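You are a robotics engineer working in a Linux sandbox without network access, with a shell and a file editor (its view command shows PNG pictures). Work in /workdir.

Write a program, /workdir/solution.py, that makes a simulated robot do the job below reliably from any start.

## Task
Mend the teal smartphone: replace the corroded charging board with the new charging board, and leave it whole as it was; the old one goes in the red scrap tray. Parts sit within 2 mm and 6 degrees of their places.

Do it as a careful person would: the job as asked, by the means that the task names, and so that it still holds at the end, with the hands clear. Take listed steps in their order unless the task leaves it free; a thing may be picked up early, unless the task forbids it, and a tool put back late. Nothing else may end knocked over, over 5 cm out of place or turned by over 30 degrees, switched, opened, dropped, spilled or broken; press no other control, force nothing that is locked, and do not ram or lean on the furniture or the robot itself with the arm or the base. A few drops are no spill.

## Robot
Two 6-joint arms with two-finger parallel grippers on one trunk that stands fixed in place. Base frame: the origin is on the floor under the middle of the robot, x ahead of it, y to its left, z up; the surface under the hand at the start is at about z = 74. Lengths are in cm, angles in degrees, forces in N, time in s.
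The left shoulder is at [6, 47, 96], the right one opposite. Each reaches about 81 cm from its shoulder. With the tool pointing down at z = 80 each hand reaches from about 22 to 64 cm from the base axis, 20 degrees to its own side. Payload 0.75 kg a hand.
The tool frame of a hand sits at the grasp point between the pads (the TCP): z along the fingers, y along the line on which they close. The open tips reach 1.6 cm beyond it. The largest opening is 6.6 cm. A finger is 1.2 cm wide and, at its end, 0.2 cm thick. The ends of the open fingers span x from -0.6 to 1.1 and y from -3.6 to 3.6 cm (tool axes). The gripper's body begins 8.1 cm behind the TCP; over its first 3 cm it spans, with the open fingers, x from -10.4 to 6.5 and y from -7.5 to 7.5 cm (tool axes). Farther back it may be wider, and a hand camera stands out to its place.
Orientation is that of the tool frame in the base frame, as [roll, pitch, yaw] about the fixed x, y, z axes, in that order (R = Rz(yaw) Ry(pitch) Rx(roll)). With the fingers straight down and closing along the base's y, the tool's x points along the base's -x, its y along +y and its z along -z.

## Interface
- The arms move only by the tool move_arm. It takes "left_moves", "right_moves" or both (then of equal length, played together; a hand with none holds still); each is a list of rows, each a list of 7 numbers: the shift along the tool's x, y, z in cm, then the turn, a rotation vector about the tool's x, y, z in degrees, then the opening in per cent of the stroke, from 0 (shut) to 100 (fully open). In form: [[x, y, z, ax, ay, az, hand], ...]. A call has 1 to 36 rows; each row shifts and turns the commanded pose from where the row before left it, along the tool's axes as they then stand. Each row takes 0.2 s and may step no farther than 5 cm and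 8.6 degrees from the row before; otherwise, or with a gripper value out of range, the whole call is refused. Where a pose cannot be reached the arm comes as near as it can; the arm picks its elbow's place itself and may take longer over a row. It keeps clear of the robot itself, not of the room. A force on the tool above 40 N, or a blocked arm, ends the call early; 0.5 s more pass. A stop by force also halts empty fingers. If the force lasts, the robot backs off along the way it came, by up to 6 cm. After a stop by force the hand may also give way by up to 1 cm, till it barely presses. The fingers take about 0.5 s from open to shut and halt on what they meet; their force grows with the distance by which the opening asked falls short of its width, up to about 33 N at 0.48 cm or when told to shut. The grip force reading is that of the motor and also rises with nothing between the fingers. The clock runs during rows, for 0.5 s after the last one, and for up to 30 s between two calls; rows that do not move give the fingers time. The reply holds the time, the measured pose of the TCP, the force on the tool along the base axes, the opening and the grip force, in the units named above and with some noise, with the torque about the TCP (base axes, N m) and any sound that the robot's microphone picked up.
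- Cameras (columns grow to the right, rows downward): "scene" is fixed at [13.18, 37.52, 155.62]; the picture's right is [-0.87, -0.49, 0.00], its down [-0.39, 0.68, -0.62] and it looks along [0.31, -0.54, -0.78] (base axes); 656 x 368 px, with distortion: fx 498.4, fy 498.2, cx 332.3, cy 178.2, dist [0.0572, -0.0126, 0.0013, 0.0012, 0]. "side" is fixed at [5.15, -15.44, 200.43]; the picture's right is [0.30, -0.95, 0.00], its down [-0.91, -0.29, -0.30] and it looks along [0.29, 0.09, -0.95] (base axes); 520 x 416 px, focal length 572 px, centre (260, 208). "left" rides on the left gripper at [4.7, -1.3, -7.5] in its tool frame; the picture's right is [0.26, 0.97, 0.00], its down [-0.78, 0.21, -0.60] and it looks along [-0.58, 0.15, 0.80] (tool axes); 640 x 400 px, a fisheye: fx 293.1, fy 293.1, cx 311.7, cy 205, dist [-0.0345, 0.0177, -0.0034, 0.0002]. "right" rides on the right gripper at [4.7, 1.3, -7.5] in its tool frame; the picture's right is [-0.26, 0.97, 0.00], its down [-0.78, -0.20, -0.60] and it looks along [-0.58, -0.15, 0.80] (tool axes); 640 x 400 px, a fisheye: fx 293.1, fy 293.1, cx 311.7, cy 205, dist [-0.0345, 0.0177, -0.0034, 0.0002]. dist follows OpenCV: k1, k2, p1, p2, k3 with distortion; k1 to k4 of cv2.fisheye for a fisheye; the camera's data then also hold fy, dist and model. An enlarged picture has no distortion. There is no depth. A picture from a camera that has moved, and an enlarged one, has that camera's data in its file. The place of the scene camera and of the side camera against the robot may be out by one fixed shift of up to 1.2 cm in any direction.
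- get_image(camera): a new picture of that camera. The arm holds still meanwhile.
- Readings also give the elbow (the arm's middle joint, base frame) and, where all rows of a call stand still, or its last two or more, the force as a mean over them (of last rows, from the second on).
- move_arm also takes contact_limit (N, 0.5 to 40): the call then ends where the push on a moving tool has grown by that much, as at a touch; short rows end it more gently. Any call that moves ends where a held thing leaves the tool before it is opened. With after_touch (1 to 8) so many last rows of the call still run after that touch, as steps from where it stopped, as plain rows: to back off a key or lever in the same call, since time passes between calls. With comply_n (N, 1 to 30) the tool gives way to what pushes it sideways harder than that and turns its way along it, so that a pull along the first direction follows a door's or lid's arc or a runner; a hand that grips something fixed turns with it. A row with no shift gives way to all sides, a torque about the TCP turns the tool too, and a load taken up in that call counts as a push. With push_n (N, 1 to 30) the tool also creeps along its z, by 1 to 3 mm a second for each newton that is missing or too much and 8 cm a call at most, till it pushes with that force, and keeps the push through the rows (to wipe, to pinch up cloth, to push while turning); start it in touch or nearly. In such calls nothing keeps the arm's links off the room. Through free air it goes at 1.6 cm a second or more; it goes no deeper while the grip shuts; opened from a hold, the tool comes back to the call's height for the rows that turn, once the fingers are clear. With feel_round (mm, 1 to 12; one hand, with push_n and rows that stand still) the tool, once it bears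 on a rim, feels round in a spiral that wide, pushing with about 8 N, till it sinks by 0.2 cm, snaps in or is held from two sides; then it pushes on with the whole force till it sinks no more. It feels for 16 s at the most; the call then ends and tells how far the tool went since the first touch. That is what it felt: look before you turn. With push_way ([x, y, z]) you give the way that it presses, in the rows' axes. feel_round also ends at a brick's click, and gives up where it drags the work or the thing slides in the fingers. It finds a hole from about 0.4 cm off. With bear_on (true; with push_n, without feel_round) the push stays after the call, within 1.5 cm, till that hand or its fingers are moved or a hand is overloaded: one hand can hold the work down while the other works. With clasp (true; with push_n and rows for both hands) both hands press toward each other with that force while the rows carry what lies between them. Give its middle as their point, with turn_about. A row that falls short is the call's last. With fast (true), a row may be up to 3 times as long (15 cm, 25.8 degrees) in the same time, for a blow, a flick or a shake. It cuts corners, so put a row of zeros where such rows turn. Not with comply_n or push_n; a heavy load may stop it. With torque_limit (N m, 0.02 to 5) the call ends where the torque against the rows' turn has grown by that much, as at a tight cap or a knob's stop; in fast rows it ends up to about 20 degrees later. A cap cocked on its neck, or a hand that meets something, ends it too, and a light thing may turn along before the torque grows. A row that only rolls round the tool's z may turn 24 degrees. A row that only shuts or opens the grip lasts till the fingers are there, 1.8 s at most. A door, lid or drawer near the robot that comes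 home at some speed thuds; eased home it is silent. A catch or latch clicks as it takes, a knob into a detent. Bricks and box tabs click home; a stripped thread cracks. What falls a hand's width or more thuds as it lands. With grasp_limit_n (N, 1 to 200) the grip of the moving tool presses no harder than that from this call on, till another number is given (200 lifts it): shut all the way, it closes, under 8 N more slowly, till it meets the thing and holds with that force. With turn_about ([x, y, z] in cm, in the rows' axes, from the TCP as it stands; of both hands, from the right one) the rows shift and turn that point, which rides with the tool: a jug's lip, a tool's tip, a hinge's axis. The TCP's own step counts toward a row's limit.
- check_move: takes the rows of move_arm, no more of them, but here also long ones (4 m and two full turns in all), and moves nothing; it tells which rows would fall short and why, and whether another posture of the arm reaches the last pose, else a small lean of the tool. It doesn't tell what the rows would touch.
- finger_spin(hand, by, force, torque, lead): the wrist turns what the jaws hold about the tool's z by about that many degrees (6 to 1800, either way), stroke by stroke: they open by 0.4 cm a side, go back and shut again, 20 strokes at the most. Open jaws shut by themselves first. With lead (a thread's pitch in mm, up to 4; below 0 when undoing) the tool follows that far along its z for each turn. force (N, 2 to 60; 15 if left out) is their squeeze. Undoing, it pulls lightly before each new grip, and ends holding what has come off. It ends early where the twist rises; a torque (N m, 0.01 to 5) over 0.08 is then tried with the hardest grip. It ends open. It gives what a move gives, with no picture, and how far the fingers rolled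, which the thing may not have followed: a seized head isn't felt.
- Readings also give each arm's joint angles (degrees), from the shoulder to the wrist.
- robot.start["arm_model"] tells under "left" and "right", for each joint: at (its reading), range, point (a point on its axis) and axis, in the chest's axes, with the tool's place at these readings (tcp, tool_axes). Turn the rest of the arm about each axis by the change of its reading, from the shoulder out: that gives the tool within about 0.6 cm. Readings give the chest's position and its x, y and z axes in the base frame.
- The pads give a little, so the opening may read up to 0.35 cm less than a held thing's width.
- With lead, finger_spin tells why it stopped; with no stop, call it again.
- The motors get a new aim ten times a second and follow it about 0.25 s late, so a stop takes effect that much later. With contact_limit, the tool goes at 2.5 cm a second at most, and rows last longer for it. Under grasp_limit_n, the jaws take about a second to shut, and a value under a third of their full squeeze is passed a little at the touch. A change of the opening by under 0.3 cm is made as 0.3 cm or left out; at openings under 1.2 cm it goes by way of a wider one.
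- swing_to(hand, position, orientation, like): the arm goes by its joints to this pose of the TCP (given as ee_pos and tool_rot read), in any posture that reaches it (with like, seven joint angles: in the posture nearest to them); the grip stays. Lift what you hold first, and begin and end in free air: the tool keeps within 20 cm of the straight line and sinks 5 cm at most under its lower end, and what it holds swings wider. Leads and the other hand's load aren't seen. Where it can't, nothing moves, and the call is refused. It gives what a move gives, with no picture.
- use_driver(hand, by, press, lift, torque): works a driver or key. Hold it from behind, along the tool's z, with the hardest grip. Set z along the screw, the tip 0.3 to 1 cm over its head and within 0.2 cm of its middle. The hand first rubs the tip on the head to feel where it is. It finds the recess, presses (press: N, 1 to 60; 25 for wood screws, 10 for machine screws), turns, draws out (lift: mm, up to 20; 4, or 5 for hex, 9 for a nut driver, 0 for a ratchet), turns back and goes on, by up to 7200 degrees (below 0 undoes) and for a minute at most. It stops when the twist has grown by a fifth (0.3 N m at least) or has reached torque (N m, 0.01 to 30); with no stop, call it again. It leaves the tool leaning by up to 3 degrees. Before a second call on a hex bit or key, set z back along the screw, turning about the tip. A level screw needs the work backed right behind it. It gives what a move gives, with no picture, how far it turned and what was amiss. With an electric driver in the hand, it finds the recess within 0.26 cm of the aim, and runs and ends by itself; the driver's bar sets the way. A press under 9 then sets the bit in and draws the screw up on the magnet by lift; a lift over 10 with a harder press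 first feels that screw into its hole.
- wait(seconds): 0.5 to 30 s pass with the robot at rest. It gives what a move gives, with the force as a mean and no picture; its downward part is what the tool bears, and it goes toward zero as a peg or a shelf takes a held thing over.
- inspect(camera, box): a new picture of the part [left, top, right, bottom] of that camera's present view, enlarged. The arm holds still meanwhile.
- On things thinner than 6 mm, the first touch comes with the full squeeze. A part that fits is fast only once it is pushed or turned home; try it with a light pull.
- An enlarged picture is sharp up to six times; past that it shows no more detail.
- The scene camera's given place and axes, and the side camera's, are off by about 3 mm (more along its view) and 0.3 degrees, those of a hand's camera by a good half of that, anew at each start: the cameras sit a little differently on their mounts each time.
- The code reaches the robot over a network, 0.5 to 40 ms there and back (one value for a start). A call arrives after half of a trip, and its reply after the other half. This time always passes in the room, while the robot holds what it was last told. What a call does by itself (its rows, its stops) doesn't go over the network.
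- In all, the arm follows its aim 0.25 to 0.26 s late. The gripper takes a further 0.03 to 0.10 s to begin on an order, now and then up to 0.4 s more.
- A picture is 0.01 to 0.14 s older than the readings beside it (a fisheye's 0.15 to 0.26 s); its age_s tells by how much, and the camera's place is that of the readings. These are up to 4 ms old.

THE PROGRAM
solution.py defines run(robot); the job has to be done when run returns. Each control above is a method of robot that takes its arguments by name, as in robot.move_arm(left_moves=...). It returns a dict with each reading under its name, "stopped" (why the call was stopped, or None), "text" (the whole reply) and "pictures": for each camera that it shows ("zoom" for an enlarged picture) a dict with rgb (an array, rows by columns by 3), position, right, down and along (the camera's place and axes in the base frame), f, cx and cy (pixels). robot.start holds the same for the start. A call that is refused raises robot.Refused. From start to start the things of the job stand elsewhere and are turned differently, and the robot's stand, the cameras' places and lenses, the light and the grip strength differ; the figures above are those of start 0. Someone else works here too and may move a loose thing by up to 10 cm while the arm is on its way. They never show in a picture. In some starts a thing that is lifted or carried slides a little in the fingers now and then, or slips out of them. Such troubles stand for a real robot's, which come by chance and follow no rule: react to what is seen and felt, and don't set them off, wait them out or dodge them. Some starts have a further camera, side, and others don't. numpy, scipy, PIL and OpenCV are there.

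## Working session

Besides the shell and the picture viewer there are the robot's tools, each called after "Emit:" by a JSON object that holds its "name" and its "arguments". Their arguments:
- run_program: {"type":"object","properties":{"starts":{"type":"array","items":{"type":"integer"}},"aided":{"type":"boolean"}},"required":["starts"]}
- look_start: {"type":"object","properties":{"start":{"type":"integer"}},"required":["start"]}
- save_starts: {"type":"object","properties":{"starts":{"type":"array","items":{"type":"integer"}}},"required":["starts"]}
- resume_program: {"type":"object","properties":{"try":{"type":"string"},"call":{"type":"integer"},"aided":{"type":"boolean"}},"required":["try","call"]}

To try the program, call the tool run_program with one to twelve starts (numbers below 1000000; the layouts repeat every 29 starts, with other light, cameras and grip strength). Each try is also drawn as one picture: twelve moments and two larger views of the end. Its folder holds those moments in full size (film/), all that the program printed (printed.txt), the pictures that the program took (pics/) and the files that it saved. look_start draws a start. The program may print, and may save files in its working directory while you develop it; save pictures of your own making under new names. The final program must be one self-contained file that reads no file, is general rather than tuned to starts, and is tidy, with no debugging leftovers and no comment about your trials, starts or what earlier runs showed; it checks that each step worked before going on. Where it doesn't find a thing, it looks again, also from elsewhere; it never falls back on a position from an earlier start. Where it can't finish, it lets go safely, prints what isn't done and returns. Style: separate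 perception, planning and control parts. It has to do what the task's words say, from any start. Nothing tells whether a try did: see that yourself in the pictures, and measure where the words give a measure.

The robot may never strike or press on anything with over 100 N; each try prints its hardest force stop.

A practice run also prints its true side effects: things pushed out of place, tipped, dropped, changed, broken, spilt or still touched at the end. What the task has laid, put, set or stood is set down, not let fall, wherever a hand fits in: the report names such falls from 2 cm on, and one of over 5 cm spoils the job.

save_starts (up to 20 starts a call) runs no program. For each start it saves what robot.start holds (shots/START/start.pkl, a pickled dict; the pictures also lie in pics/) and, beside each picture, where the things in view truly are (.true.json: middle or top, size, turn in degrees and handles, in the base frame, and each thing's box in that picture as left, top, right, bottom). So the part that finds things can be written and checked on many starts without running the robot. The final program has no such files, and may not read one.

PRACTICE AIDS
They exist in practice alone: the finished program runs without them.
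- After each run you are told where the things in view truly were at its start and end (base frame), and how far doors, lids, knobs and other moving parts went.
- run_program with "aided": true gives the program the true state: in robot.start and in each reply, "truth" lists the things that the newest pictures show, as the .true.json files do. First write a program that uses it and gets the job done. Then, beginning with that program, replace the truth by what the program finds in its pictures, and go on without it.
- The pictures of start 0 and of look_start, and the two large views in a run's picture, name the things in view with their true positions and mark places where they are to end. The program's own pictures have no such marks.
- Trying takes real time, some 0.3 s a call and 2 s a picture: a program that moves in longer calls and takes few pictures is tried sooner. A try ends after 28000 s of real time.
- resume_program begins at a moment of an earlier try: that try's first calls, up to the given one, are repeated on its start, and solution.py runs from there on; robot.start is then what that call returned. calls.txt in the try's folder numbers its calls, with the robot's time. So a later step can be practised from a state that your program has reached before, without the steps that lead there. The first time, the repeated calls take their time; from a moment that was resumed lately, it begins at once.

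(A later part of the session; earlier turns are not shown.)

```bash
cd /workdir && cat src/l_repair.py src/z_run.py tools/dev.py
```

```text
TRIES = 5


class Repair(Handling):
    """The steps of the job.  Each goes on from the state that it finds, so it can be tried again."""

    failures = 0

    def steps(self):
        bench = self.bench
        return ([("look over the bench", self.survey, ())]
                + [(f"take out the {part.name}", self.take_out, (part,)) for part in bench.stack[::-1]]
                + [("put the corroded board in the scrap tray", self.scrap, (bench.old,))]
                + [(f"fit the {part.name}", self.install, (part,)) for part in [bench.new, *bench.stack]])

    def survey(self):
        bench = self.bench
        for arm in self.arms:
            arm.stand_aside()
        holder, views = find_holder({name: self.robot.get_image(camera=name)["pictures"][name]
                                     for name in self.robot.start["pictures"]})
        self.hands = sorted((Hand(arm, holder) for arm in self.arms), key=lambda hand: hand.distance(np.zeros(3)))
        main = self.active = self.hands[0]
        close_views = self.orient(main)
        if not close_views:
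            raise Trouble(f"the {main.side} hand's camera does not find the holder")
        for view in close_views + views:
            self.space.add(view)
        for thing, lift in ((bench.tray, 0.0), (bench.new, PEDESTAL)):
            score, place = best_of(entry for view in close_views + views for entry in
                                   bench.identify(main, view, thing, likely_places(view, thing.body, lift, np.zeros(2), 26)))
            log("survey", thing.name, score, place)  # DEV
            thing.place = place if score > 0.35 else None
            if score < 0.55:
                self.search(thing, thing.middle if score > 0.35 else np.zeros(2))
        bench.pad.place = bench.new.place.copy()
        self.hands.sort(key=lambda hand: hand.distance(np.zeros(3)) + 0.15 * hand.distance(bench.new.middle))
        self.reserve_spots()

    def reserve_spots(self):
        bench, main, grip = self.bench, self.hands[0], self.bench.new.grips[0]
        if lean_for(main, grip, [bench.new.place])[1] > 1.5 or tray_plan(bench.tray, bench.old, self.hands)[0] is not main:
            self.reserve(bench.new, [(hand, grip.hold(15)) for hand in self.hands])
        for part in sorted(bench.stack, key=lambda part: -np.prod((part.body.high - part.body.low)[:2])):
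            self.reserve(part, [(main, part.grip.hold(lean_for(main, part.grip, [part.place])[0]))])

    def reserve(self, part, reachers):
        """Set a place on the bench aside for a part, if there is one that the (hand, hold) pairs reach."""
        self.space.spots.pop(part, None)
        for margin in (0.5, 0.1):
            place = self.space.find(part, self.bench.known(), reachers, np.array([-10.0, 0.0]), margin)
            if place is not None:
                self.space.spots[part] = place
                log("spot", part.name, apply(place, part.body.middle), yaw_of(place), len(reachers))  # DEV
                return place
        return None

    def spot_for(self, part, reachers):
        """A place on the bench for a part, if need be one set aside for another part or seen to be taken before."""
        for relent in (lambda: None, self.space.spots.clear, lambda: self.space.blocked.fill(0)):
            relent()
            if self.reserve(part, reachers) is not None:
                return self.space.spots[part]
        raise Trouble(f"there is no room on the bench for the {part.name}")

    def park(self, part, others=()):
        """Set a held part down on the bare bench, where its own hand and the other (hand, hold) pairs reach it."""
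        hand, reachers = part.hand, [(part.hand, part.hold), *others]
        place = self.space.spots.get(part)
        for attempt in range(6):
            if attempt or place is None or any(one.stretch(place @ hold) > REACH + 1 for one, hold in reachers):
                place = self.spot_for(part, reachers)
            if self.spot_is_clear(hand, part, place):
                if self.set_down(part, place):
                    return
                self.space.block(grid_over(footprint(part, place, 0)))
        raise Trouble(f"no bare place is to be found for the {part.name}")

    def find(self, part):
        """Make sure where a part is that was lost, or that could not be taken from the holder."""
        if part.lost:
            self.search(part, part.middle)
        elif part.hand or not part.grip.misses:
            return
        if part.over_holder and not (part.seated and part.presses):
            hand = min(self.hands, key=lambda hand: hand.distance(part.middle) + 3 * (hand is not self.active))
            self.use(hand)
            self.locate(hand, part)
            part.seated = part.seated and (self.misfit(part) < [0.18, 0.15]).all()

    def bring(self, part, takers, goals):
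        """Get a part into one of the hands that can take it to these poses, if need be by way of the bench."""
        grip = part.grips[0]
        for _ in range(3):
            if not part.hand:
                self.pick(part, *grip_plan(self.bench, part, self.hands, takers, goals))
            if part.hand in takers and part.grip is grip and all(part.hand.stretch(goal @ part.hold) < REACH + 2 for goal in goals):
                return
            hand = min(takers, key=lambda hand: lean_for(hand, grip, goals)[1] + (hand is not self.hands[0]))
            self.park(part, [(hand, grip.hold(max(15, lean_for(hand, grip, goals)[0])))])
        raise Trouble(f"neither hand can bring the {part.name} to its place")

    def take_out(self, part):
        self.find(part)
        if not part.hand and part.over_holder:
            self.pick(part, *grip_plan(self.bench, part, self.hands, self.hands, []))
        if part.hand:
            self.park(part)

    def scrap(self, part):
        bench, tray = self.bench, self.bench.tray
        if tray.lost:
            self.search(tray, tray.middle)
        self.find(part)
        if not part.hand and (np.abs(apply(inverse(tray.place) @ part.place, part.base())[:, :2]) < TRAY.high[:2]).all():
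            return
        hand, place, lean = tray_plan(tray, part, self.hands)
        if bench.new in self.space.spots:
            self.space.spots[part] = self.space.spots[bench.new]
        self.bring(part, [hand], [])
        self.space.spots.pop(part, None)
        tip = self.tip_for(part, place, lean - part.lean)
        tip[2, 3] = self.cruise(part)
        hand.travel(tip, tip[2, 3])
        view = hand.look(apply(tray.place, tray.corners(1.0)))
        if not bench.measure(hand, view, tray, 1.5, 8, 0.3, 1.0) or bench.resembles(hand, view, tray) < 0.3:
            tray.lost = True
            raise Trouble("the scrap tray is not where it was")
        tray.place = pose([*tray.place[:2, 3], 0], yaw=yaw_of(tray.place))
        _, place, lean = tray_plan(tray, part, [hand])
        if not self.set_down(part, place, lean - part.lean):
            raise Trouble("the corroded board does not come down on the tray's floor")

    def install(self, part):
        self.find(part)
        self.bring(part, self.hands, [self.bench.frame.place])
        self.space.spots.pop(part, None)
        hand, snaps = part.hand, part.hand.arm.snaps
        self.seat(part)
        if not self.is_seated(hand, part, 0.095 + 0.02 * self.failures):
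            raise Trouble(f"the {part.name} did not drop into its seat")
        for point in part.presses:
            if hand.arm.snaps == snaps:
                self.press(hand, part, point)
        if part.presses and hand.arm.snaps == snaps:
            part.seated = False
            raise Trouble(f"the {part.name} did not snap home")

    # ---- when a step goes wrong

    def attempt(self, step, *arguments):
        for self.failures in range(TRIES):
            try:
                if self.failures:
                    self.recover()
                return step(*arguments)
            except Trouble as trouble:
                log("TROUBLE", trouble)  # DEV
                if self.failures == TRIES - 1:
                    raise

    def recover(self):
        """Bring the working hand to a safe height, and note whether it has lost what it held."""
        hand = self.active
        if hand is None:
            return
        part = self.bench.held_by(hand)
        if part and not self.grips(hand, part):
            part.place, part.hand, part.lost = part.pose, None, True
            part = None
        hand.arm.stopped, hand.arm.offset = None, np.zeros(6)
        if not part and hand.arm.gap > 0.3 and hand.arm.opening == 0:
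            hand.grip(hand.arm.gap + 0.8)
        hand.rise(max(0.0, self.cruise(part) - hand.tip[2, 3]), pace=0.4)

    def finish(self):
        """Set down what is still held, and take the hands clear."""
        if self.active is None:
            return
        for action in (self.recover, self.unload, lambda: self.retire(self.active)):
            try:
                action()
            except (Trouble, self.robot.Refused) as trouble:
                print(f"While letting go: {trouble}.")

    def unload(self):
        """Park a held part, or else lower it where it was taken from till it rests there."""
        hand = self.active
        part = self.bench.held_by(hand)
        if part is None:
            return
        try:
            self.park(part)
        except Trouble:
            self.recover()
            if part.hand:
                hand.travel(raised(self.tip_for(part, part.place), 0.8), self.cruise(part))
                hand.touch()
                self.let_go(hand, part, part.play)


def run(robot):
    repair = Repair(robot)
    steps = repair.steps()
    try:
        while steps:
            _, step, arguments = steps[0]
            repair.attempt(step, *arguments)
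            steps.pop(0)
    except (Trouble, robot.Refused) as trouble:
        print(f"Stopped: {trouble}.")
        print("Not done: " + "; ".join(name for name, _, _ in steps) + ".")
    else:
        print("The new charging board is in, the phone is closed, and the old board lies in the scrap tray.")
    repair.finish()
import pickle,json,os,time,traceback
np.set_printoptions(precision=2,suppress=True,linewidth=220)
DEV={'n':0,'pic':0,'fits':[],'calls':[],'truth':{},'origin':None}
def P(*a):
    with open('out.txt','a') as f: print(*a,file=f)
def log(*a):
    out=[]
    for x in a:
        if isinstance(x,Hand):
            T=x.tip;x=f"| {x.side[0]} tip {T[:3,3]} F {x.arm.force.round(0)} gap {x.arm.gap} off {(x.arm.chain.solve(x.arm.aim,x.arm.joints)-x.arm.joints)[1:3].round(1)}"
        elif isinstance(x,np.ndarray) and x.shape==(4,4): x=f"{x[:3,3]} yaw {yaw_of(x):.1f}"
        elif isinstance(x,float): x=round(x,2)
        out.append(x)
    if out[0]=='   misfit':
        t=open('out.txt').read();open('out.txt','w').write(t[:-1]+' ~ '+str(out[1])+'\n');return
    P(DEV['n'],*out)
class Spy:
    def __init__(s,robot): s.r=robot; s.start=robot.start; s.Refused=robot.Refused
    def __getattr__(s,n):
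        def f(**k):
            r=getattr(s.r,n)(**k); DEV['n']+=1; DEV['pic']+=len(r.get('pictures') or {})>0
            DEV['calls'].append((n,k,{a:b for a,b in r.items() if a!='pictures'}))
            for t in r.get('truth',[]): DEV['truth'][t['name']]=(DEV['n'],t)
            x=[l for l in r['text'].split('\n') if l.startswith(('heard','stopped','felt'))]
            if x or r.get('stopped'): P(DEV['n'],'  !!',x,r.get('stopped'))
            return r
        return f
def _names(L):
    g={id(v):k for k,v in globals().items() if isinstance(v,Body)};g.update({id(FINGERS[k]):k for k in(-1,1)})
    return [(g.get(id(b),'?'),p.copy()) for b,p in L]
_fit=fit
def fit(view,movers,others,vague,pivot,spread,reach=0.3,twist=0.0):
    t=time.process_time();r=_fit(view,movers,others,vague,pivot,spread,reach,twist)
    m=_names(movers);d=step_of(inverse(pivot)@r.motion@pivot)
    DEV['fits'].append(dict(call=DEV['n'],pose=view.pose.copy(),movers=m,others=_names(others),vague=_names(vague),pivot=pivot.copy(),spread=spread,reach=reach,twist=twist,motion=r.motion,support=r.support,count=r.count))
    if reach<0.75 and r.support<0.62 and DEV['n']>4: P(DEV['n'],f'    fit#{len(DEV["fits"])-1}',m[0][0],f'r{reach:.1f} {r.support:.2f}/{r.count}',d[:3],d[3:].round(1),f'{time.process_time()-t:.1f}s')
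    return r
_follow=Arm.follow
def follow(self,path,rest=0,learn=0.5,**o):
    q,off=self.joints.copy(),self.offset.copy();_follow(self,path,rest,learn,**o)
    DEV.setdefault('moves',[]).append(dict(n=DEV['n'],side=self.side,q=q,path=np.array(path),got=self.joints.copy(),off=off,aim=self.chain.solve(self.aim,self.joints),rest=rest,learn=learn,F=self.force,z=self.tool[2,3],hr=np.linalg.norm((apply(self.tool,self.chain.wrist)-self.chain.shoulder)[:2])))
Arm.follow=follow
class Pk(pickle.Pickler):
    def persistent_id(s,o):
        if isinstance(o,Spy): return 'ROBOT'
        if isinstance(o,Body): return _names([(o,np.eye(4))])[0][0]
        if isinstance(o,type) and o.__name__ in('Repair','Bench','Hand','Arm','Chain','View','Thing','Part','Grip','FreeSpace'): return o.__name__
class Upk(pickle.Unpickler):
    def persistent_load(s,k): return s.robot if k=='ROBOT' else globals()[k]
SHORT={'white battery':'battery','square loudspeaker':'spk','charging coil':'coil','amber link cable':'cable','connector guard':'guard','corroded charging board':'old','teal back cover':'cover','new charging board':'new','smartphone frame':'frame','red scrap tray':'tray'}
SEEN={}
def truth():
    o=[]
    for n,(c,t) in DEV['truth'].items():
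        if n in SHORT and c>=DEV['n']-1:
            if DEV['origin'] is None and n=='smartphone frame': DEV['origin']=np.array([*t['centre'][:2],75.4])
            if DEV['origin'] is not None: 
                x=f"{SHORT[n]} {','.join('%g'%v for v in (np.array(t['centre'])-DEV['origin']).round(1)+0)} y{t['yaw']+90:.0f} t{t['tilt']} z{t['foot_top_z'][0]-75.4:.1f}"
                if SEEN.get(n)!=x: o.append(x)
                SEEN[n]=x
    if o: P('   T',' | '.join(o))
def run(robot):
    cfg=json.load(open('/workdir/dev.json'));robot=Spy(robot);first=0
    if cfg.get('resume') and robot.start['time_s']>1:
        u=Upk(open('/workdir/runs/'+cfg['resume'],'rb'));u.robot=robot;job,first,DEV['n'],DEV['origin']=u.load()
        fresh=Bench()
        for a,b in zip(job.bench.things,fresh.things):
            for k,v in b.__dict__.items():
                if k not in('place','hand','in_hand','seated','lost','lean') or k not in a.__dict__: a.__dict__[k]=v
        for k,v in Repair(robot).__dict__.items(): job.__dict__.setdefault(k,v)
        for h in job.hands:
            if not hasattr(h.arm,"snaps"): h.arm.snaps=0;h.arm.offset=h.arm.offset+[0,0.6,0,0,0,0]
    else: job=Repair(robot)
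    t0=time.time()
    try:
        for i,(name,step,args) in enumerate(job.steps()):
            if i<first: continue
            if i>=cfg.get('stop',99): break
            Pk(open(f's{i}.pkl','wb')).dump((job,i,DEV['n'],DEV['origin']))
            P('=====',i,name,'call',DEV['n'],f'real {time.time()-t0:.0f} cpu {time.process_time():.0f}')
            job.attempt(step,*args) if hasattr(job,'attempt') else step(*args)
            truth()
        Pk(open(f's{i}.pkl' if i>=cfg.get('stop',99) else 'end.pkl','wb')).dump((job,i,DEV['n'],DEV['origin']))
        P('END call',DEV['n'],f'real {time.time()-t0:.0f}')
        if hasattr(job,'finish') and 'stop' not in cfg: job.finish()
    except Exception as e:
        P('FAILED',traceback.format_exc()[-900:]);print('FAILED',repr(e));truth()
        if hasattr(job,'finish') and 'stop' not in cfg: job.finish()
    finally:
        pickle.dump(DEV,open('dev.pkl','wb'))
```

```bash
cd /workdir && cat src/b_solid.py src/c_models.py src/i_bench.py
```

```text
# ----------------------------------------------------------------------------- shapes

class Solid:
    """A convex solid with the edges by which it can be found.  Glossy sides turn grey when seen at a slant."""

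    def __init__(self, corners, colour, edges=(), side=None, gloss=0.0):
        planes = ConvexHull(corners).equations
        self.planes = planes[np.unique(planes.round(5), axis=0, return_index=True)[1]]
        self.corners = np.asarray(corners, float)
        self.colour = np.array(colour, float)
        self.side = 0.7 * self.colour if side is None else np.array(side, float)
        self.edges, self.gloss = list(edges), gloss


def prism(outline, z0, z1, colour, sharp=True, **options):
    low = np.c_[outline, np.full(len(outline), z0)]
    top = np.c_[outline, np.full(len(outline), z1)]
    rings = [top, low] if z1 - z0 > 0.08 else [top]
    edges = [(ring[i - 1], ring[i]) for ring in rings for i in range(len(ring))]
    return Solid(np.r_[low, top], colour, edges if sharp else (), **options)


def rounded(x0, x1, y0, y1, radius):
    corners = np.array([(x1, y1), (x0, y1), (x0, y0), (x1, y0)], float)
    if not radius:
        return corners
    signs = np.array([(1, 1), (-1, 1), (-1, -1), (1, -1)])
    return np.array([c - radius * s + radius * np.array([np.cos(a), np.sin(a)])
                     for k, (c, s) in enumerate(zip(corners, signs))
                     for a in np.radians(90 * k + np.arange(0, 91, 22.5))])


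def box(x0, x1, y0, y1, z0, z1, colour, radius=0.0, **options):
    return prism(rounded(x0, x1, y0, y1, radius), z0, z1, colour, **options)


def wall(length, width, radius, thickness, z0, z1, colour, **options):
    """A closed wall with rounded corners about the origin, as a list of solids."""
    outer, inner = (rounded(d - length / 2, length / 2 - d, d - width / 2, width / 2 - d, radius - d)
                    for d in (0, thickness))
    pieces = [prism(np.array([outer[i - 1], outer[i], inner[i], inner[i - 1]]), z0, z1, colour, **options)
              for i in range(len(outer))]
    for piece in pieces:
        piece.edges = piece.edges[1::2]
    return pieces


def disc(x, y, radius, z0, z1, colour, **options):
    angles = np.radians(np.arange(0, 360, 18))
    return prism(np.c_[x + radius * np.cos(angles), y + radius * np.sin(angles)], z0, z1, colour, **options)


class Body:
    """A rigid thing made of solids."""

    def __init__(self, solids, spacing=0.1):
        self.solids = solids
        self.corners = np.concatenate([s.corners for s in solids])
        self.low, self.high = self.corners.min(0), self.corners.max(0)
        self.middle = (self.low + self.high) / 2
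        self.middles = np.array([(s.corners.min(0) + s.corners.max(0)) / 2 for s in solids])
        self.radii = np.array([np.linalg.norm(s.corners - m, axis=1).max() for s, m in zip(solids, self.middles)])
        points, tangents = [np.zeros((0, 3))], [np.zeros((0, 3))]
        for solid in solids:
            for a, b in solid.edges:
                length = np.linalg.norm(b - a)
                count = max(1, int(length / spacing))
                points.append(a + np.outer((np.arange(count) + 0.5) / count, b - a))
                tangents.append(np.tile((b - a) / length, (count, 1)))
        self.points, self.tangents = np.concatenate(points), np.concatenate(tangents)

    def cast(self, origin, rays):
        """How far each unit ray goes till it meets the body, and the colour there."""
        depth, colour = np.full(len(rays), np.inf), np.zeros((len(rays), 3))
        offsets = self.middles - origin
        near = (offsets ** 2).sum(1)[:, None] - (offsets @ rays.T) ** 2 < self.radii[:, None] ** 2
        for solid, candidates in zip(self.solids, near):
            index = np.flatnonzero(candidates)
            if not len(index):
                continue
            rate = rays[index] @ solid.planes[:, :3].T
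            reach = -(solid.planes[:, :3] @ origin + solid.planes[:, 3]) / np.where(rate == 0, 1e-12, rate)
            entries = np.where(rate < 0, reach, -np.inf)
            enter, leave = entries.max(1), np.where(rate >= 0, reach, np.inf).min(1)
            hit = (enter < leave) & (enter > 0) & (enter < depth[index])
            face = entries[hit].argmax(1)
            side = solid.side + solid.gloss * (1 + rate[hit, face, None]) ** 2 * (125 - solid.side)
            depth[index[hit]] = enter[hit]
            colour[index[hit]] = np.where(solid.planes[face, 2:3] > 0.5, solid.colour, side)
        return depth, colour


BENCH, PEDESTAL = -1.4, -0.6
BENCH_GREY = np.array([140.0, 138.0, 135.0])
ORANGE, TEAL, STEEL, BLACK = (175, 82, 28), (35, 100, 100), (150, 150, 150), (25, 25, 25)
DARK, SLATE, BLUE, AMBER, COPPER = (40, 40, 43), (52, 52, 54), (20, 50, 115), (130, 90, 10), (135, 75, 22)
PAD_GREY, STOP_GREY, WHITE, FINGER_GREY = (88, 84, 78), (95, 95, 97), (180, 175, 170), (35, 33, 32)
GOLD, PAD_BLUE, RED = (130, 90, 25), (116, 133, 150), (125, 22, 22)

HOLDER = Body(
    [box(-8.2, 8.2, -4.39, 4.39, -1.4, 0, ORANGE, radius=0.58)]
    + [disc(x, y, 0.29, 0, 0.1, (120, 118, 115)) for x in (-7.42, 7.42) for y in (-3.61, 3.61)]
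    + [box(x - 0.6, x + 0.6, y - 0.2, y + 0.2, 0, 0.44, STOP_GREY, side=(45, 45, 45))
       for x in (-4.6, 4.6) for y in (-3.24, 3.24)]
    + [box(x - 0.4, x + 0.4, -1.8, 1.8, 0, 0.44, STOP_GREY, side=(45, 45, 45)) for x in (-6.85, 6.85)])
COVER = Body([box(-6.3, 6.3, -2.9, 2.9, 0.46, 1.38, TEAL, radius=0.78, side=(40, 70, 70), gloss=1.0),
              disc(4.97, 1.55, 0.7, 1.38, 1.42, BLACK), box(4.67, 5.29, 0.09, 0.5, 1.38, 1.39, WHITE)])
FRAME = Body([box(-6.2, 6.2, -2.8, 2.8, 0, 0.3, (30, 30, 32), radius=0.68, sharp=False)]
             + wall(12.6, 5.8, 0.78, 0.15, 0, 0.5, DARK, side=BLACK)
             + [box(2.25, 5.92, -2.6, 2.6, 0.3, 0.47, BLUE, radius=0.4), box(4.1, 5.61, -2.2, 0.2, 0.47, 0.7, STEEL),
                box(2.4, 3.3, 1.1, 2.3, 0.47, 0.65, BLACK), box(4.3, 5.6, 0.91, 2.19, 0.47, 1.13, BLACK),
                disc(4.97, 1.55, 0.47, 1.13, 1.14, STEEL), disc(4.97, 1.55, 0.36, 1.13, 1.145, BLACK),
                box(-3.7, 1.9, -0.15, 2.2, 0.3, 0.4, PAD_GREY), box(-3.7, 1.9, -2.2, -1.45, 0.3, 0.4, PAD_GREY)])
COIL = Body([box(-2.8, 1.2, -2.5, 2.5, 0.6, 1.15, SLATE), disc(-0.8, 0, 1.845, 1.15, 1.16, COPPER),
             disc(-0.8, 0, 0.8, 1.15, 1.165, SLATE)])
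BATTERY = Body([box(-3.7, 1.9, -2.2, 2.2, 0.4, 0.9, WHITE), box(1.45, 1.86, -2.16, 2.16, 0.9, 0.91, BLACK)])
GUARD = Body([box(-5.85, -4.15, -1.55, 0.45, 0.8, 1.2, STEEL)]
             + [disc(-5, y, 0.12, 1.2, 1.205, BLACK) for y in (-1.25, 0.15)])
SPEAKER = Body([box(-5.7, -4.3, 0.8, 2.3, 0.45, 1.14, BLACK), box(-5.45, -4.55, 1.05, 2.05, 1.14, 1.15, (120, 120, 120))])
CABLE = Body([box(-4.0, 2.1, -1.4, -0.2, 0.3, 0.38, AMBER)]
             + [solid for x in (-4.55, 2.65) for solid in (box(x - 0.35, x + 0.35, -1.5, -0.1, 0.5, 0.8, AMBER),
                                                           box(x - 0.24, x + 0.24, -1.4, -0.2, 0.78, 0.81, STOP_GREY))]
             + [box(x - 0.15, x + 0.15, -1.4, -0.2, 0.45, 0.55, AMBER, sharp=False) for x in (-4.05, 2.15)])
PAD = Body([box(-7.2, -2.8, -3.8, 3.8, -0.8, -0.6, PAD_BLUE, radius=0.4), box(-6.0, -4.0, -1.75, 1.75, -0.6, 0.3, PAD_BLUE)])
TRAY = Body([box(-6.0, 6.0, -4.25, 4.25, -1.4, -1.0, RED, radius=0.7, sharp=False)]
            + wall(12.5, 9.0, 0.9, 0.3, -1.4, 0.8, RED, side=RED))


def board(colour, shell):
    socket = [(-5.865, -5.725, 0.775, 2.325), (-4.275, -4.135, 0.775, 2.325),
              (-5.725, -4.275, 0.635, 0.775), (-5.725, -4.275, 2.325, 2.465)]
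    return Body([box(-5.9, -4.1, -2.5, 2.5, 0.3, 0.45, colour), box(-5.79, -4.52, -2.39, -1.66, 0.45, 0.78, BLACK),
                 box(-5.9, -5.18, -0.44, 0.44, 0.45, 0.74, shell, radius=0.1), box(-4.8, -4.3, -1.4, -0.2, 0.44, 0.46, GOLD)]
                + [box(*piece, 0.45, 0.55, BLACK) for piece in socket])


def finger(sign):
    """One finger in the tool frame, with the gripping edge of its tip at y = 0."""
    blade = np.array([(0.89, 0, 1.6), (0.89, 0.18, 1.6), (-0.1, 0, 1.57), (-0.1, 0.18, 1.57),
                      (1.88, 0.53, -3.4), (1.88, 2.41, -3.4), (-1.88, 0.5, -3.4), (-1.88, 2.41, -3.4)]) * [1, sign, 1]
    edges = [(blade[a], blade[b]) for a, b in ((0, 1), (0, 2), (1, 5), (2, 6), (0, 4))]
    profile = [(1.9 + 1.1 * np.cos(a), -5.3 + 1.1 * np.sin(a)) for a in np.radians(range(0, 360, 30))]
    profile += [(1.9, -3.4), (-1.9, -3.4), (-2.6, -5.5), (-2.6, -8.0), (2.6, -8.0)]
    knuckle = np.array([(x, sign * y, z) for x, z in profile for y in (0.55, 3.0)])
    return Body([Solid(blade, FINGER_GREY, edges, FINGER_GREY), Solid(knuckle, FINGER_GREY, (), FINGER_GREY)], 0.04)


PHONE_IN_HOLDER = Body(HOLDER.solids + FRAME.solids[:21] + COVER.solids)
OLD_BOARD, NEW_BOARD = board((50, 58, 30), (110, 85, 65)), board(BLUE, STEEL)
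FINGERS = {sign: finger(sign) for sign in (-1, 1)}


# ----------------------------------------------------------------------------- what lies on the bench

class Thing:
    """A body with its pose in the holder's frame, or with the hand that holds it."""

    def __init__(self, name, body, place=None, two_sided=False):
        self.name, self.body, self.place, self.two_sided = name, body, place, two_sided
        self.hand, self.in_hand, self.seated, self.lost = None, None, place is not None, False

    @property
    def pose(self):
        return self.hand.tip @ self.in_hand if self.hand else self.place

    @property
    def middle(self):
        return apply(self.pose, self.body.middle)

    @property
    def wide(self):
        """Whether its size in a picture tells how far away it is."""
        return self.body.high[1] - self.body.low[1] > 3

    def corners(self, margin=0.0):
        low, high = self.body.low - [margin, margin, 0], self.body.high + [margin, margin, 0]
        return np.stack(np.meshgrid(*zip(low, high)), -1).reshape(-1, 3)

    def base(self):
        return self.corners()[::2]

    def move(self, motion):
        if self.hand:
            self.in_hand = rigid(inverse(self.hand.tip) @ motion @ self.pose)
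        else:
            self.place = rigid(motion @ self.place)


class Grip:
    """Where the finger tips take a part, with their heading and the part's width there."""

    def __init__(self, point, yaw, width):
        self.point, self.yaw, self.width, self.misses = np.array(point, float), yaw, width, 0

    def hold(self, lean):
        """The pose of the finger tips on the part."""
        slant = np.sin(np.radians(lean))
        return pose(self.point + turn([0, 0, self.yaw]) @ [0.4 * slant, 0, 0.5 * abs(slant)], attitude(self.yaw, lean))

    def cover(self, play):
        """Points that the fingers cover when they are open by this much more than the width."""
        return apply(self.hold(0), [(x, sign * (self.width / 2 + y), 0) for x in (-0.6, 0, 0.6) for sign in (-1, 1)
                                    for y in np.linspace(0.1, play / 2 + 0.3, 4)])


class Part(Thing):
    """A part of the phone; its body is drawn where it sits in the phone.

    Only the first of its grips suits the phone, where the fingers may open by play; the others free it from a corner.
    Outside the phone the finger tips go down to the level of its sole, and then up again by step.
    It is let go hover above its seat, and then pushed home at the points listed in presses.
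    """

    def __init__(self, name, body, height, grips, play, hover, presses=(), sole=None, step=0.0, squeeze=200, **options):
        super().__init__(name, body, **{"place": np.eye(4), **options})
        self.grips = [Grip((x, y, height), wrap(yaw + half), width) for half in (0, 180) for x, y, yaw, width in grips]
        self.grip, self.lean, self.play, self.hover, self.presses = self.grips[0], 0, play, hover, presses
        self.sole, self.step, self.squeeze = body.low[2] if sole is None else sole, step, squeeze

    @property
    def hold(self):
        return self.grip.hold(self.lean)

    @property
    def over_holder(self):
        return bool((np.abs(self.middle[:2]) < HOLDER.high[:2] + 1).all())


class Bench:
    """The things of the job, and how pictures tell where they are."""

    def __init__(self):
        on_board = dict(height=0.5, grips=[(-5.2, -2.02, 0, 0.73), (-5.15, -2.02, 90, 1.27)], play=0.77, hover=0.3, sole=0.45)
        self.old = Part("corroded board", OLD_BOARD, **on_board)
        self.new = Part("new board", NEW_BOARD, **on_board, place=None)
        self.stack = [
            Part("link cable", CABLE, 0.5, [(2.65, -0.8, 0, 1.4), (-4.55, -0.8, 0, 1.4)],
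                 0.8, 0.33, [(-1, -0.8, 0.38)], two_sided=True),
            Part("battery", BATTERY, 0.66, [(-0.9, 0, 0, 4.4), (-2.7, 0, 0, 4.4), (0.9, 0, 0, 4.4), (-0.9, 0, 90, 5.6)],
                 0.8, 0.3),
            Part("loudspeaker", SPEAKER, 0.78, [(-5, 1.55, 0, 1.5), (-5, 1.55, 90, 1.4)],
                 0.6, 0.2, step=0.3, two_sided=True),
            Part("connector guard", GUARD, 0.88, [(-5, -0.55, -90, 1.7), (-5, -0.55, 0, 2.0)],
                 0.6, 0.3, [(-5, -0.55, 1.2)], two_sided=True),
            Part("charging coil", COIL, 0.78, [(-0.8, 0, 0, 5.0), (-0.8, 0, 90, 4.0)],
                 0.8, 0.5, squeeze=12, two_sided=True),
            Part("back cover", COVER, 0.75, [(-1.5, 0, 0, 5.8), (-4, 0, 0, 5.8), (3, 0, 0, 5.8)],
                 0.8, 0.4, [(0, 0, 1.38)])]
        self.holder, self.frame = Thing("holder", HOLDER, np.eye(4)), Thing("frame", FRAME, np.eye(4))
        self.tray, self.pad = Thing("scrap tray", TRAY, two_sided=True), Thing("pad", PAD)
        self.holder.seated = False
        self.things = [self.holder, self.frame, self.old, self.new, *self.stack, self.tray, self.pad]

    def phone(self):
        return [thing for thing in self.things if thing.seated]

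    def known(self):
        return [thing for thing in self.things if thing.pose is not None and not thing.lost]

    def held_by(self, hand):
        return next((thing for thing in self.things if thing.hand is hand), None)

    def surroundings(self, hand, movers=()):
        """The other things as two lists of (body, pose): those whose outline is sure, and the rest."""
        rest = [thing for thing in self.known() if thing not in movers]
        loose = [thing for thing in rest if isinstance(thing, Part) and not thing.seated and (thing.hand or thing.over_holder)]
        return ([(thing.body, thing.pose) for thing in rest if thing not in loose],
                [(thing.body, thing.pose) for thing in loose] + (hand.fingers() if hand else []))

    def match(self, hand, view, movers, pivot, spread, reach, twist):
        return fit(view, [(thing.body, thing.pose) for thing in movers], *self.surroundings(hand, movers),
                   pivot, spread, reach, twist)

    def anchor(self, hand, view, reach):
        """Correct the hand's pose by where a view shows the holder, and the phone's by its play in the holder."""
        pivot = pose([*np.clip(hand.tip[:2, 3], -5, 5), 0.3])
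        for reach in (reach, 2.5 * reach):
            result = self.match(hand, view, [self.holder, *self.phone()], pivot,
                                [reach, reach, reach, 3, 3, 3], reach, 3 * min(reach, 2))
            if result.support > 0.45 and result.count > 70:
                break
        else:
            return False
        hand.correct(result.motion)
        view.pose = hand.camera
        result = self.match(hand, view, [self.holder], pivot, [0.05, 0.05, 0.05, 0.5, 0.5, 0.5], 0.15, 0)
        if result.support > 0.6 and result.count > 150:
            hand.correct(result.motion)
            view.pose = hand.camera
        result = self.match(hand, view, self.phone(), self.frame.place, [0.05, 0.05, 0.001, 0.01, 0.01, 0.3], 0.15, 0)
        if result.support > 0.55 and result.count > 80:
            for thing in self.phone():
                thing.move(result.motion)
        return True

    def measure(self, hand, view, thing, reach, twist, rise, tilt, close_up=False):
        """Correct a thing's pose by a view.  It may be off by reach and twist, and up or down by rise and tilt."""
        pivot = thing.pose @ pose(thing.body.middle)

        def match(rise, tilt):
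            return self.match(hand, view, [thing], pivot, [reach, reach, rise, tilt, tilt, max(twist, 1)], reach, twist)

        result = match(rise, tilt) if thing.wide else match(rise if close_up else 0.005, min(tilt, 0.3))
        if result.support < 0.7 and not thing.seated:
            looser = match(max(rise, 0.3), max(tilt, 3.0))
            result = looser if looser.support > result.support + 0.12 else result
        found = result.support > 0.5 and result.count >= 16
        if found:
            thing.move(result.motion)
        return found

    def resembles(self, hand, view, thing):
        return likeness(view, thing.body, thing.pose, *self.surroundings(hand, [thing]))

    def ground(self, points, thing):
        """The height of whatever, other than this thing, lies at these points."""
        eye = np.array([0, 0, 2000.0])
        rays = points * [1, 1, 0] - eye
        rays /= np.linalg.norm(rays, axis=1, keepdims=True)
        scene = [(other.body, pose(-eye) @ other.pose) for other in self.known() if other is not thing and not other.hand]
        return np.maximum(eye[2] + cast(scene, rays)[0] * rays[:, 2], BENCH)

    def at_rest(self, thing, place):
        """The pose in which a thing comes to rest on the others if it is let down from a pose."""
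        body = thing.body
        x, y = (np.linspace(body.low[k], body.high[k], 9) - body.middle[k] for k in (0, 1))
        grid = np.stack([*np.meshgrid(x, y), np.zeros((9, 9))], -1).reshape(-1, 3)
        centre = pose(apply(place, body.middle) * [1, 1, 0], yaw=yaw_of(place))
        slopes = np.array(list(itertools.product(np.linspace(-0.6, 0.6, 25), repeat=2)))
        levels = (self.ground(apply(centre, grid), thing) - slopes @ grid[:, :2].T).max(1)
        best = (levels + 0.05 * np.abs(slopes).sum(1)).argmin()
        pitch, roll = np.degrees(np.arctan(slopes[best]))
        return centre @ pose([0, 0, levels[best]], turn([roll, -pitch, 0])) @ pose(-np.r_[body.middle[:2], body.low[2]])

    def guesses(self, view, thing, middle, radius):
        """Poses at which a view may show a thing lying on the bench or on something else."""
        body = thing.body
        places = likely_places(view, body, BENCH - body.low[2], middle, radius)
        if thing is self.tray:
            return places
        for support, level, colour in ((self.holder, 0.0, ORANGE), (self.holder, 0.7, DARK), (self.tray, -1.0, RED)):
            if support in self.known() and np.abs(support.middle[:2] - middle).max() < radius + 5:
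                places += likely_places(view, body, level - body.low[2], support.middle, 9, count=3, ground=colour)
        for index, place in enumerate(places):
            for _ in range(2):
                centre = apply(place, body.middle)
                sight = centre - view.pose[:3, 3]
                place = pose(sight * (apply(self.at_rest(thing, place), body.middle) - centre)[2] / sight[2]) @ place
            places[index] = self.at_rest(thing, place)
        if thing is self.new:
            places += likely_places(view, body, PEDESTAL, middle, radius)
        if thing.place is not None and thing.over_holder:
            places += [self.frame.place, self.at_rest(thing, thing.place)]
        return places

    def rate(self, hand, view, thing, place, slack=1.0):
        """How well a view shows a thing near a pose, and at what pose.  It may lie higher or tilted by the slack."""
        others, vague = self.surroundings(hand, [thing])
        reach = float(np.clip(0.15 * np.linalg.norm((thing.body.high - thing.body.low)[:2]), 0.5, 2))
        spread = [reach, reach, 0.3 * slack, 2 * slack, 2 * slack, 6]
        result = fit(view, [(thing.body, place)], others, vague, place @ pose(thing.body.middle), spread, reach, 6)
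        heading = 0.0 if thing.place is None else yaw_of(thing.place)
        options = sorted([result.motion @ place, half_turned(thing.body, result.motion @ place)],
                         key=lambda option: abs(wrap(yaw_of(option) - heading)))
        return best_of((likeness(view, thing.body, option, others, vague) * min(1.0, result.support / 0.65), option)
                       for option in (options[:1] if thing.two_sided else options))

    def identify(self, hand, view, thing, guesses):
        """The ratings and poses that come of some guesses, the best first."""
        rated = [self.rate(hand, view, thing, place, 0.7 if thing.wide else 0.1) for place in guesses]
        return sorted(rated, key=lambda entry: -entry[0])
```

```bash
cd /workdir && cat src/j_plan.py src/f_kin.py
```

```text
# ----------------------------------------------------------------------------- planning

REACH = 57.0
LEANS = (0, 5, -5, 10, -10, 15, -15, 20, -20, 25, -25, 30, -30)


def easiest_lean(hand, tips):
    """The least lean with which a hand reaches all the poses tips(lean), and by how much it then overreaches."""
    best = 0, np.inf
    for lean in LEANS:
        if best[1] <= (0.3 if abs(lean) <= 20 else 2.0):
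            break
        excess = max((hand.stretch(tip) for tip in tips(lean)), default=0) - REACH
        if excess < best[1] - 0.3:
            best = lean, excess
    return best


def lean_for(hand, grip, places):
    return easiest_lean(hand, lambda lean: [place @ grip.hold(lean) for place in places])


def opening_for(bench, part, grip):
    """By how much more than its width the fingers may open round a part, and how much that hampers the grip."""
    if part.seated:
        return part.play, 0.0
    for play, cost in ((part.play if part.over_holder else 1.4, 0.0), (0.8, 1.0), (0.5, 4.0)):
        points = apply(part.place, grip.cover(min(play, STROKE - grip.width)))
        excess = (bench.ground(points, part) - points[:, 2]).max()
        if excess < 0.05:
            return play, cost
    return 0.5, 12.0 + 10 * excess


def grip_plan(bench, part, hands, takers, goals):
    """The hand, grip, lean and play with which a part is best taken, so that one of the takers brings it to the goals."""
    best = 40.0, None
    for grip in part.grips[:1] if part.seated else part.grips:
        play, hindrance = opening_for(bench, part, grip)
        for hand, direct in itertools.product(hands, (True, False)):
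            cost = hindrance + 5 * grip.misses * (not part.seated) + 3 * (hand is not hands[0]) + 6 * (not direct)
            if cost < best[0] and (not direct or grip is part.grips[0] and hand in takers):
                lean, excess = lean_for(hand, grip, [part.place, *goals] if direct else [part.place])
                cost += abs(lean) / 20 + 2 * max(excess, 0) + 6 * max(excess - 1.5, 0)
                if cost < best[0]:
                    best = cost, (hand, grip, lean, play)
    if best[1] is None:
        raise Trouble(f"the {part.name} lies out of reach")
    return best[1]


def vantage(hand, point, height, rotation=attitude()):
    """A pose in reach from which the camera looks down on a point, or on the bench as near to it as can be."""
    tip = pose([*point[:2], height], rotation)
    chain = hand.arm.chain
    for _ in range(40):
        tip[:3, 3] += hand.base[:3, 0] * max(0.0, 0.5 - chain.room(hand.tool_for(tip)))
        if chain.stretch(hand.tool_for(tip)) < REACH:
            break
        toward = (apply(hand.base, chain.shoulder) - tip[:3, 3]) * [1, 1, 0]
        tip[:3, 3] += toward / np.linalg.norm(toward)
    return tip


def side_views(hand, point):
    """Poses from which to look at a point from different sides: the present side first, then the easiest."""
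    def station(yaw):
        return vantage(hand, point - turn([0, 0, yaw]) @ [2.5, 0, 0], 3.2, attitude(yaw))

    def effort(yaw):
        return hand.stretch(station(yaw)) + 10 * np.linalg.norm((station(yaw)[:3, 3] - point)[:2])

    present = 90 * round(wrap(yaw_of(hand.tip) + 180) / 90)
    easiest = min((-90, 90), key=effort)
    yaws = (present, 0, -present) if present else (0, easiest, -easiest)
    return [station(yaw) for yaw in yaws if effort(yaw) < np.inf]


def lookouts(hands, space, near, height, lean):
    """Hands with poses from which to look over the bench, round a point first, and the middle of what each adds."""
    points = np.array(list(itertools.product(np.arange(-34, 22, 2.0), np.arange(-34, 35, 2.0), [BENCH])))
    points = points[space.inset(points[:, :2]) > -2]
    distance = np.linalg.norm(points[:, :2] - near[:2], axis=1)
    weights = np.exp(-distance ** 2 / 18) + 0.2 * (distance < 12) + 0.004
    stations = []
    for hand, x, y, yaw in itertools.product(hands, range(-30, 13, 3), range(-28, 29, 4), (0, 90, -90)):
        tip, chain = pose([x, y, height], attitude(yaw, lean)), hand.arm.chain
        if chain.stretch(hand.tool_for(tip)) < REACH and chain.room(hand.tool_for(tip)) > 0.5 and space.inset(tip[:2, 3]) > 3:
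            local = apply(inverse(tip @ inverse(TIP) @ hand.mount), points)
            seen = hand.lens.holds(hand.lens.project(local), 30) & in_sight(hand.mount, OPEN_FINGERS, apply(hand.mount, local))
            quality = seen * np.clip((32 - np.linalg.norm(local, axis=1)) / 14, 0, 1)
            stations.append((hand, tip, quality, (1.0 if hand is hands[0] else 0.4) * (0.8 if yaw else 1.0)))
    for _ in range(12):
        ranked = sorted(stations, key=lambda station: -station[3] * weights @ station[2])
        hand, tip, quality, _ = next((station for station in ranked if station[0].stretch(station[1]) < np.inf), [None] * 4)
        if hand:
            yield hand, tip, np.average(points[:, :2], 0, weights * quality + 1e-12)
            weights = weights * (1 - 0.9 * quality)


def grid_over(outline):
    """Points on the bench top that fill a rectangle."""
    along, across = (share.reshape(-1, 1) for share in np.meshgrid(*[np.linspace(0, 1, 12)] * 2))
    points = outline[0] + along * (outline[1] - outline[0]) + across * (outline[3] - outline[0])
    return np.c_[points, np.full(len(points), BENCH)]


def sidelong(hand, part, tip, outline, space):
    """A pose near a given one from which the camera sees most of a rectangle on the bench, past the held part."""
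    points, best = grid_over(outline), (-np.inf, tip)
    for back in (-4, -2, 0, 2, 4):
        for side in (-8, -5, 0, 5, 8):
            option = pose(turn([0, 0, yaw_of(tip) + 180]) @ [back, side, 0]) @ tip
            motion = option @ inverse(hand.tip)
            camera = motion @ hand.camera
            scene = [(body, motion @ place) for body, place in [(part.body, part.pose), *hand.fingers()]]
            seen = in_sight(camera, scene, points) & hand.lens.holds(hand.lens.project(apply(inverse(camera), points)))
            score = seen.mean() - 0.01 * np.hypot(back, side)
            if score > best[0] and hand.stretch(option) < REACH + 1 and space.inset(option[:2, 3]) > min(5, space.inset(tip[:2, 3])):
                best = score, option
    return best[1]


def footprint(part, place, margin):
    """The outline, on the bench, of a part with the fingers opened on it."""
    points = np.r_[part.corners(), part.grip.cover(1.0), part.grips[0].cover(1.0)]
    (x0, y0), (x1, y1) = points.min(0)[:2] - margin, points.max(0)[:2] + margin
    return apply(place, [(x0, y0, 0), (x1, y0, 0), (x1, y1, 0), (x0, y1, 0)])[:, :2]


def on_bench(part, spot, yaw, level=BENCH):
    return pose([*spot, level], yaw=yaw) @ pose(-np.r_[part.body.middle[:2], part.body.low[2]])


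class FreeSpace:
    """A map of the bench top that was seen to be bare, with the places set aside for parts."""

    RADIUS, CELL = 36.0, 0.25

    def __init__(self):
        self.line = np.arange(-int(self.RADIUS / self.CELL), int(self.RADIUS / self.CELL) + 1) * self.CELL
        self.bare = np.zeros((len(self.line),) * 2, bool)
        self.blocked = np.zeros(self.bare.shape, np.uint8)
        self.spots, self.border = {}, np.zeros((1, 3))

    def add(self, view):
        self.bare |= bare_bench(view, np.zeros(2), self.RADIUS, self.CELL)
        self.border = ConvexHull(np.r_[self.line[np.argwhere(self.bare)[:, ::-1]], HOLDER.corners[:, :2]]).equations

    def inset(self, points):
        """How far points are, at least, from the edge of the bench."""
        return -(points @ self.border[:, :2].T + self.border[:, 2]).max(-1)

    def block(self, points):
        """Note that something lies on these points."""
        for point in points:
            cv2.circle(self.blocked, np.rint(point[:2] / self.CELL + len(self.line) // 2).astype(int).tolist(), 4, 1, -1)

    def paint(self, mask, outline, origin, value):
        cv2.fillConvexPoly(mask, cv2.convexHull(np.rint(outline / self.CELL + origin).astype(np.int32)), value)

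    def without(self, part, things):
        """The cells that a part may cover."""
        free = cv2.erode(self.bare.astype(np.uint8) & ~self.blocked, np.ones((3, 3)), borderValue=0)
        outlines = [footprint(other, place, 0.3) for other, place in self.spots.items() if other is not part]
        outlines += [apply(thing.pose, thing.corners(1.0))[:, :2] for thing in things
                     if thing is not part and not thing.hand]
        for outline in outlines:
            self.paint(free, outline, len(free) // 2, 0)
        return free

    def find(self, part, things, reachers, near, margin):
        """A pose on the bare bench for a part, close to a point and in reach of each (hand, hold)."""
        taken, options = 1.0 - self.without(part, things).astype(np.float32), []
        spots = np.stack(np.meshgrid(self.line, self.line), -1)
        remoteness = np.linalg.norm(spots - near[:2], axis=2) + 1.5 * np.maximum(6 - self.inset(spots), 0)
        for heading in (0, 90, -90):
            yaw = heading - part.grips[0].yaw
            place, stamp = on_bench(part, (0, 0), yaw), np.zeros((81, 81), np.uint8)
            self.paint(stamp, footprint(part, place, margin), 40, 1)
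            cost = remoteness + abs(heading) / 15
            cost[cv2.filter2D(taken, -1, stamp.astype(np.float32), borderType=cv2.BORDER_REPLICATE) > 0.5] = np.inf
            for hand, hold in reachers:
                chain, tool = hand.arm.chain, hand.tool_for(place @ hold)
                offset = hand.base[:3, :3] @ (apply(tool, chain.wrist) - chain.shoulder)
                stretch = np.hypot(np.linalg.norm(spots + offset[:2], axis=2), offset[2])
                room = chain.room(tool) + spots @ hand.base[:2, 0]
                cost += 4 * np.maximum(stretch - (REACH - 2), 0) + np.maximum(2 - room, 0)
                cost[(stretch > REACH + 1) | (stretch < 28) | (room < 0.2)] = np.inf
            while cost.min() < np.inf:
                spot = spots.reshape(-1, 2)[cost.argmin()]
                place = on_bench(part, spot, yaw)
                if all(hand.stretch(place @ hold) < np.inf for hand, hold in reachers):
                    options.append((cost.min(), place))
                    break
                cost[np.linalg.norm(spots - spot, axis=2) < 2] = np.inf
        return min(options, key=lambda option: option[0])[1] if options else None


def tray_plan(tray, part, hands):
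    """The hand, the place in the tray and the lean of the fingers with which a part is best laid there."""
    grip = part.grips[0]
    fingers = [(x, y, -2.6) for x in (-1.3, 1.3) for y in np.array([-1, 1]) * (grip.width / 2 + 2.0)]
    options = []
    for x, y, yaw in itertools.product(np.arange(-4, 4.1), np.arange(-2, 2.1), range(-90, 91, 30)):
        place = on_bench(part, apply(tray.place, [x, y, 0])[:2], yaw, BENCH + 0.4)
        for lean in range(0, 41, 10):
            tip = place @ grip.hold(lean)
            outline = apply(inverse(tray.place), np.r_[apply(place, part.base()), apply(tip, fingers)])
            if (np.abs(outline[:, :2]) < TRAY.high[:2] - 0.9).all():
                for hand in hands:
                    excess = max(hand.arm.chain.stretch(hand.tool_for(raised(tip, 2))) - REACH, 0)
                    cost = 0.5 * np.hypot(x, y) + abs(yaw) / 60 + (lean / 10) ** 2 + 5 * excess + 8 * (hand is not hands[0])
                    options.append((cost, hand, place, lean))
    for _, hand, place, lean in sorted(options, key=lambda option: option[0]):
        if hand.stretch(place @ grip.hold(lean)) < REACH + 2:
            return hand, place, lean
    raise Trouble("the scrap tray is out of reach")


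# ----------------------------------------------------------------------------- control

class Chain:
    """The kinematics of one arm, in the base frame."""

    LIVE = [0, 1, 3, 4, 5, 6]

    def __init__(self, start, side):
        model = start["arm_model"][side]
        chest = np.array(start["chest position"]).round(1)
        self.zero = np.array(model["at"])[self.LIVE]
        self.range = np.array(model["range"])[self.LIVE]
        self.points = np.array(model["point"])[self.LIVE] + chest
        self.axes = np.array(model["axis"])[self.LIVE]
        self.axes /= np.linalg.norm(self.axes, axis=1, keepdims=True)
        self.tool = pose(model["tcp"] + chest, Rotation.from_matrix(np.transpose(model["tool_axes"])).as_matrix())
        self.shoulder, self.wrist = self.points[1], apply(inverse(self.tool), self.points[4])

    def forward(self, joints):
        """The tool's pose and its Jacobian, per degree."""
        carried, axes, points = np.eye(4), [], []
        for axis, point, rotation in zip(self.axes, self.points, turn(self.axes * (joints - self.zero)[:, None])):
            axes.append(carried[:3, :3] @ axis)
            points.append(apply(carried, point))
            carried = carried @ pose(point - rotation @ point, rotation)
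        tool = carried @ self.tool
        return tool, np.c_[np.radians(np.cross(axes, tool[:3, 3] - np.array(points))), axes].T

    def solve(self, tool, joints):
        for _ in range(80):
            now, jacobian = self.forward(joints)
            step = np.linalg.solve(jacobian.T @ jacobian + 1e-5 * np.eye(6), jacobian.T @ miss(tool, now))
            joints = joints + step * min(1.0, 15 / (np.abs(step).max() + 1e-12))
            if np.abs(step).max() < 1e-4:
                break
        return joints

    def posture(self, tool):
        """The joint angles for a tool pose, found from the posture at the start."""
        heading = tool[:3, 3] - self.shoulder, self.tool[:3, 3] - self.shoulder
        guess = self.zero.copy()
        guess[0] += wrap(np.degrees(np.arctan2(*heading[0][1::-1]) - np.arctan2(*heading[1][1::-1]))) * self.axes[0, 2]
        guess[5] += yaw_of(tool @ inverse(self.forward(guess)[0])) * np.sign(self.axes[5, 2])
        joints = self.solve(tool, guess)
        joints[5] = self.range[5].mean() + wrap(joints[5] - self.range[5].mean())
        return joints

    def stretch(self, tool):
        """How far the wrist is from the shoulder with the tool at this pose."""
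        return np.linalg.norm(apply(tool, self.wrist) - self.shoulder)

    def room(self, tool):
        """How much nearer to the trunk the gripper may still come from this pose."""
        return apply(tool, self.wrist / 2)[0] - 23.6 - min(1.7, 3.4 * abs(tool[0, 1]))


def miss(goal, now):
    """The shift and the turn, along the outer axes, that lead from one pose to another."""
    return np.r_[goal[:3, 3] - now[:3, 3], turn_of(goal[:3, :3] @ now[:3, :3].T)]
```

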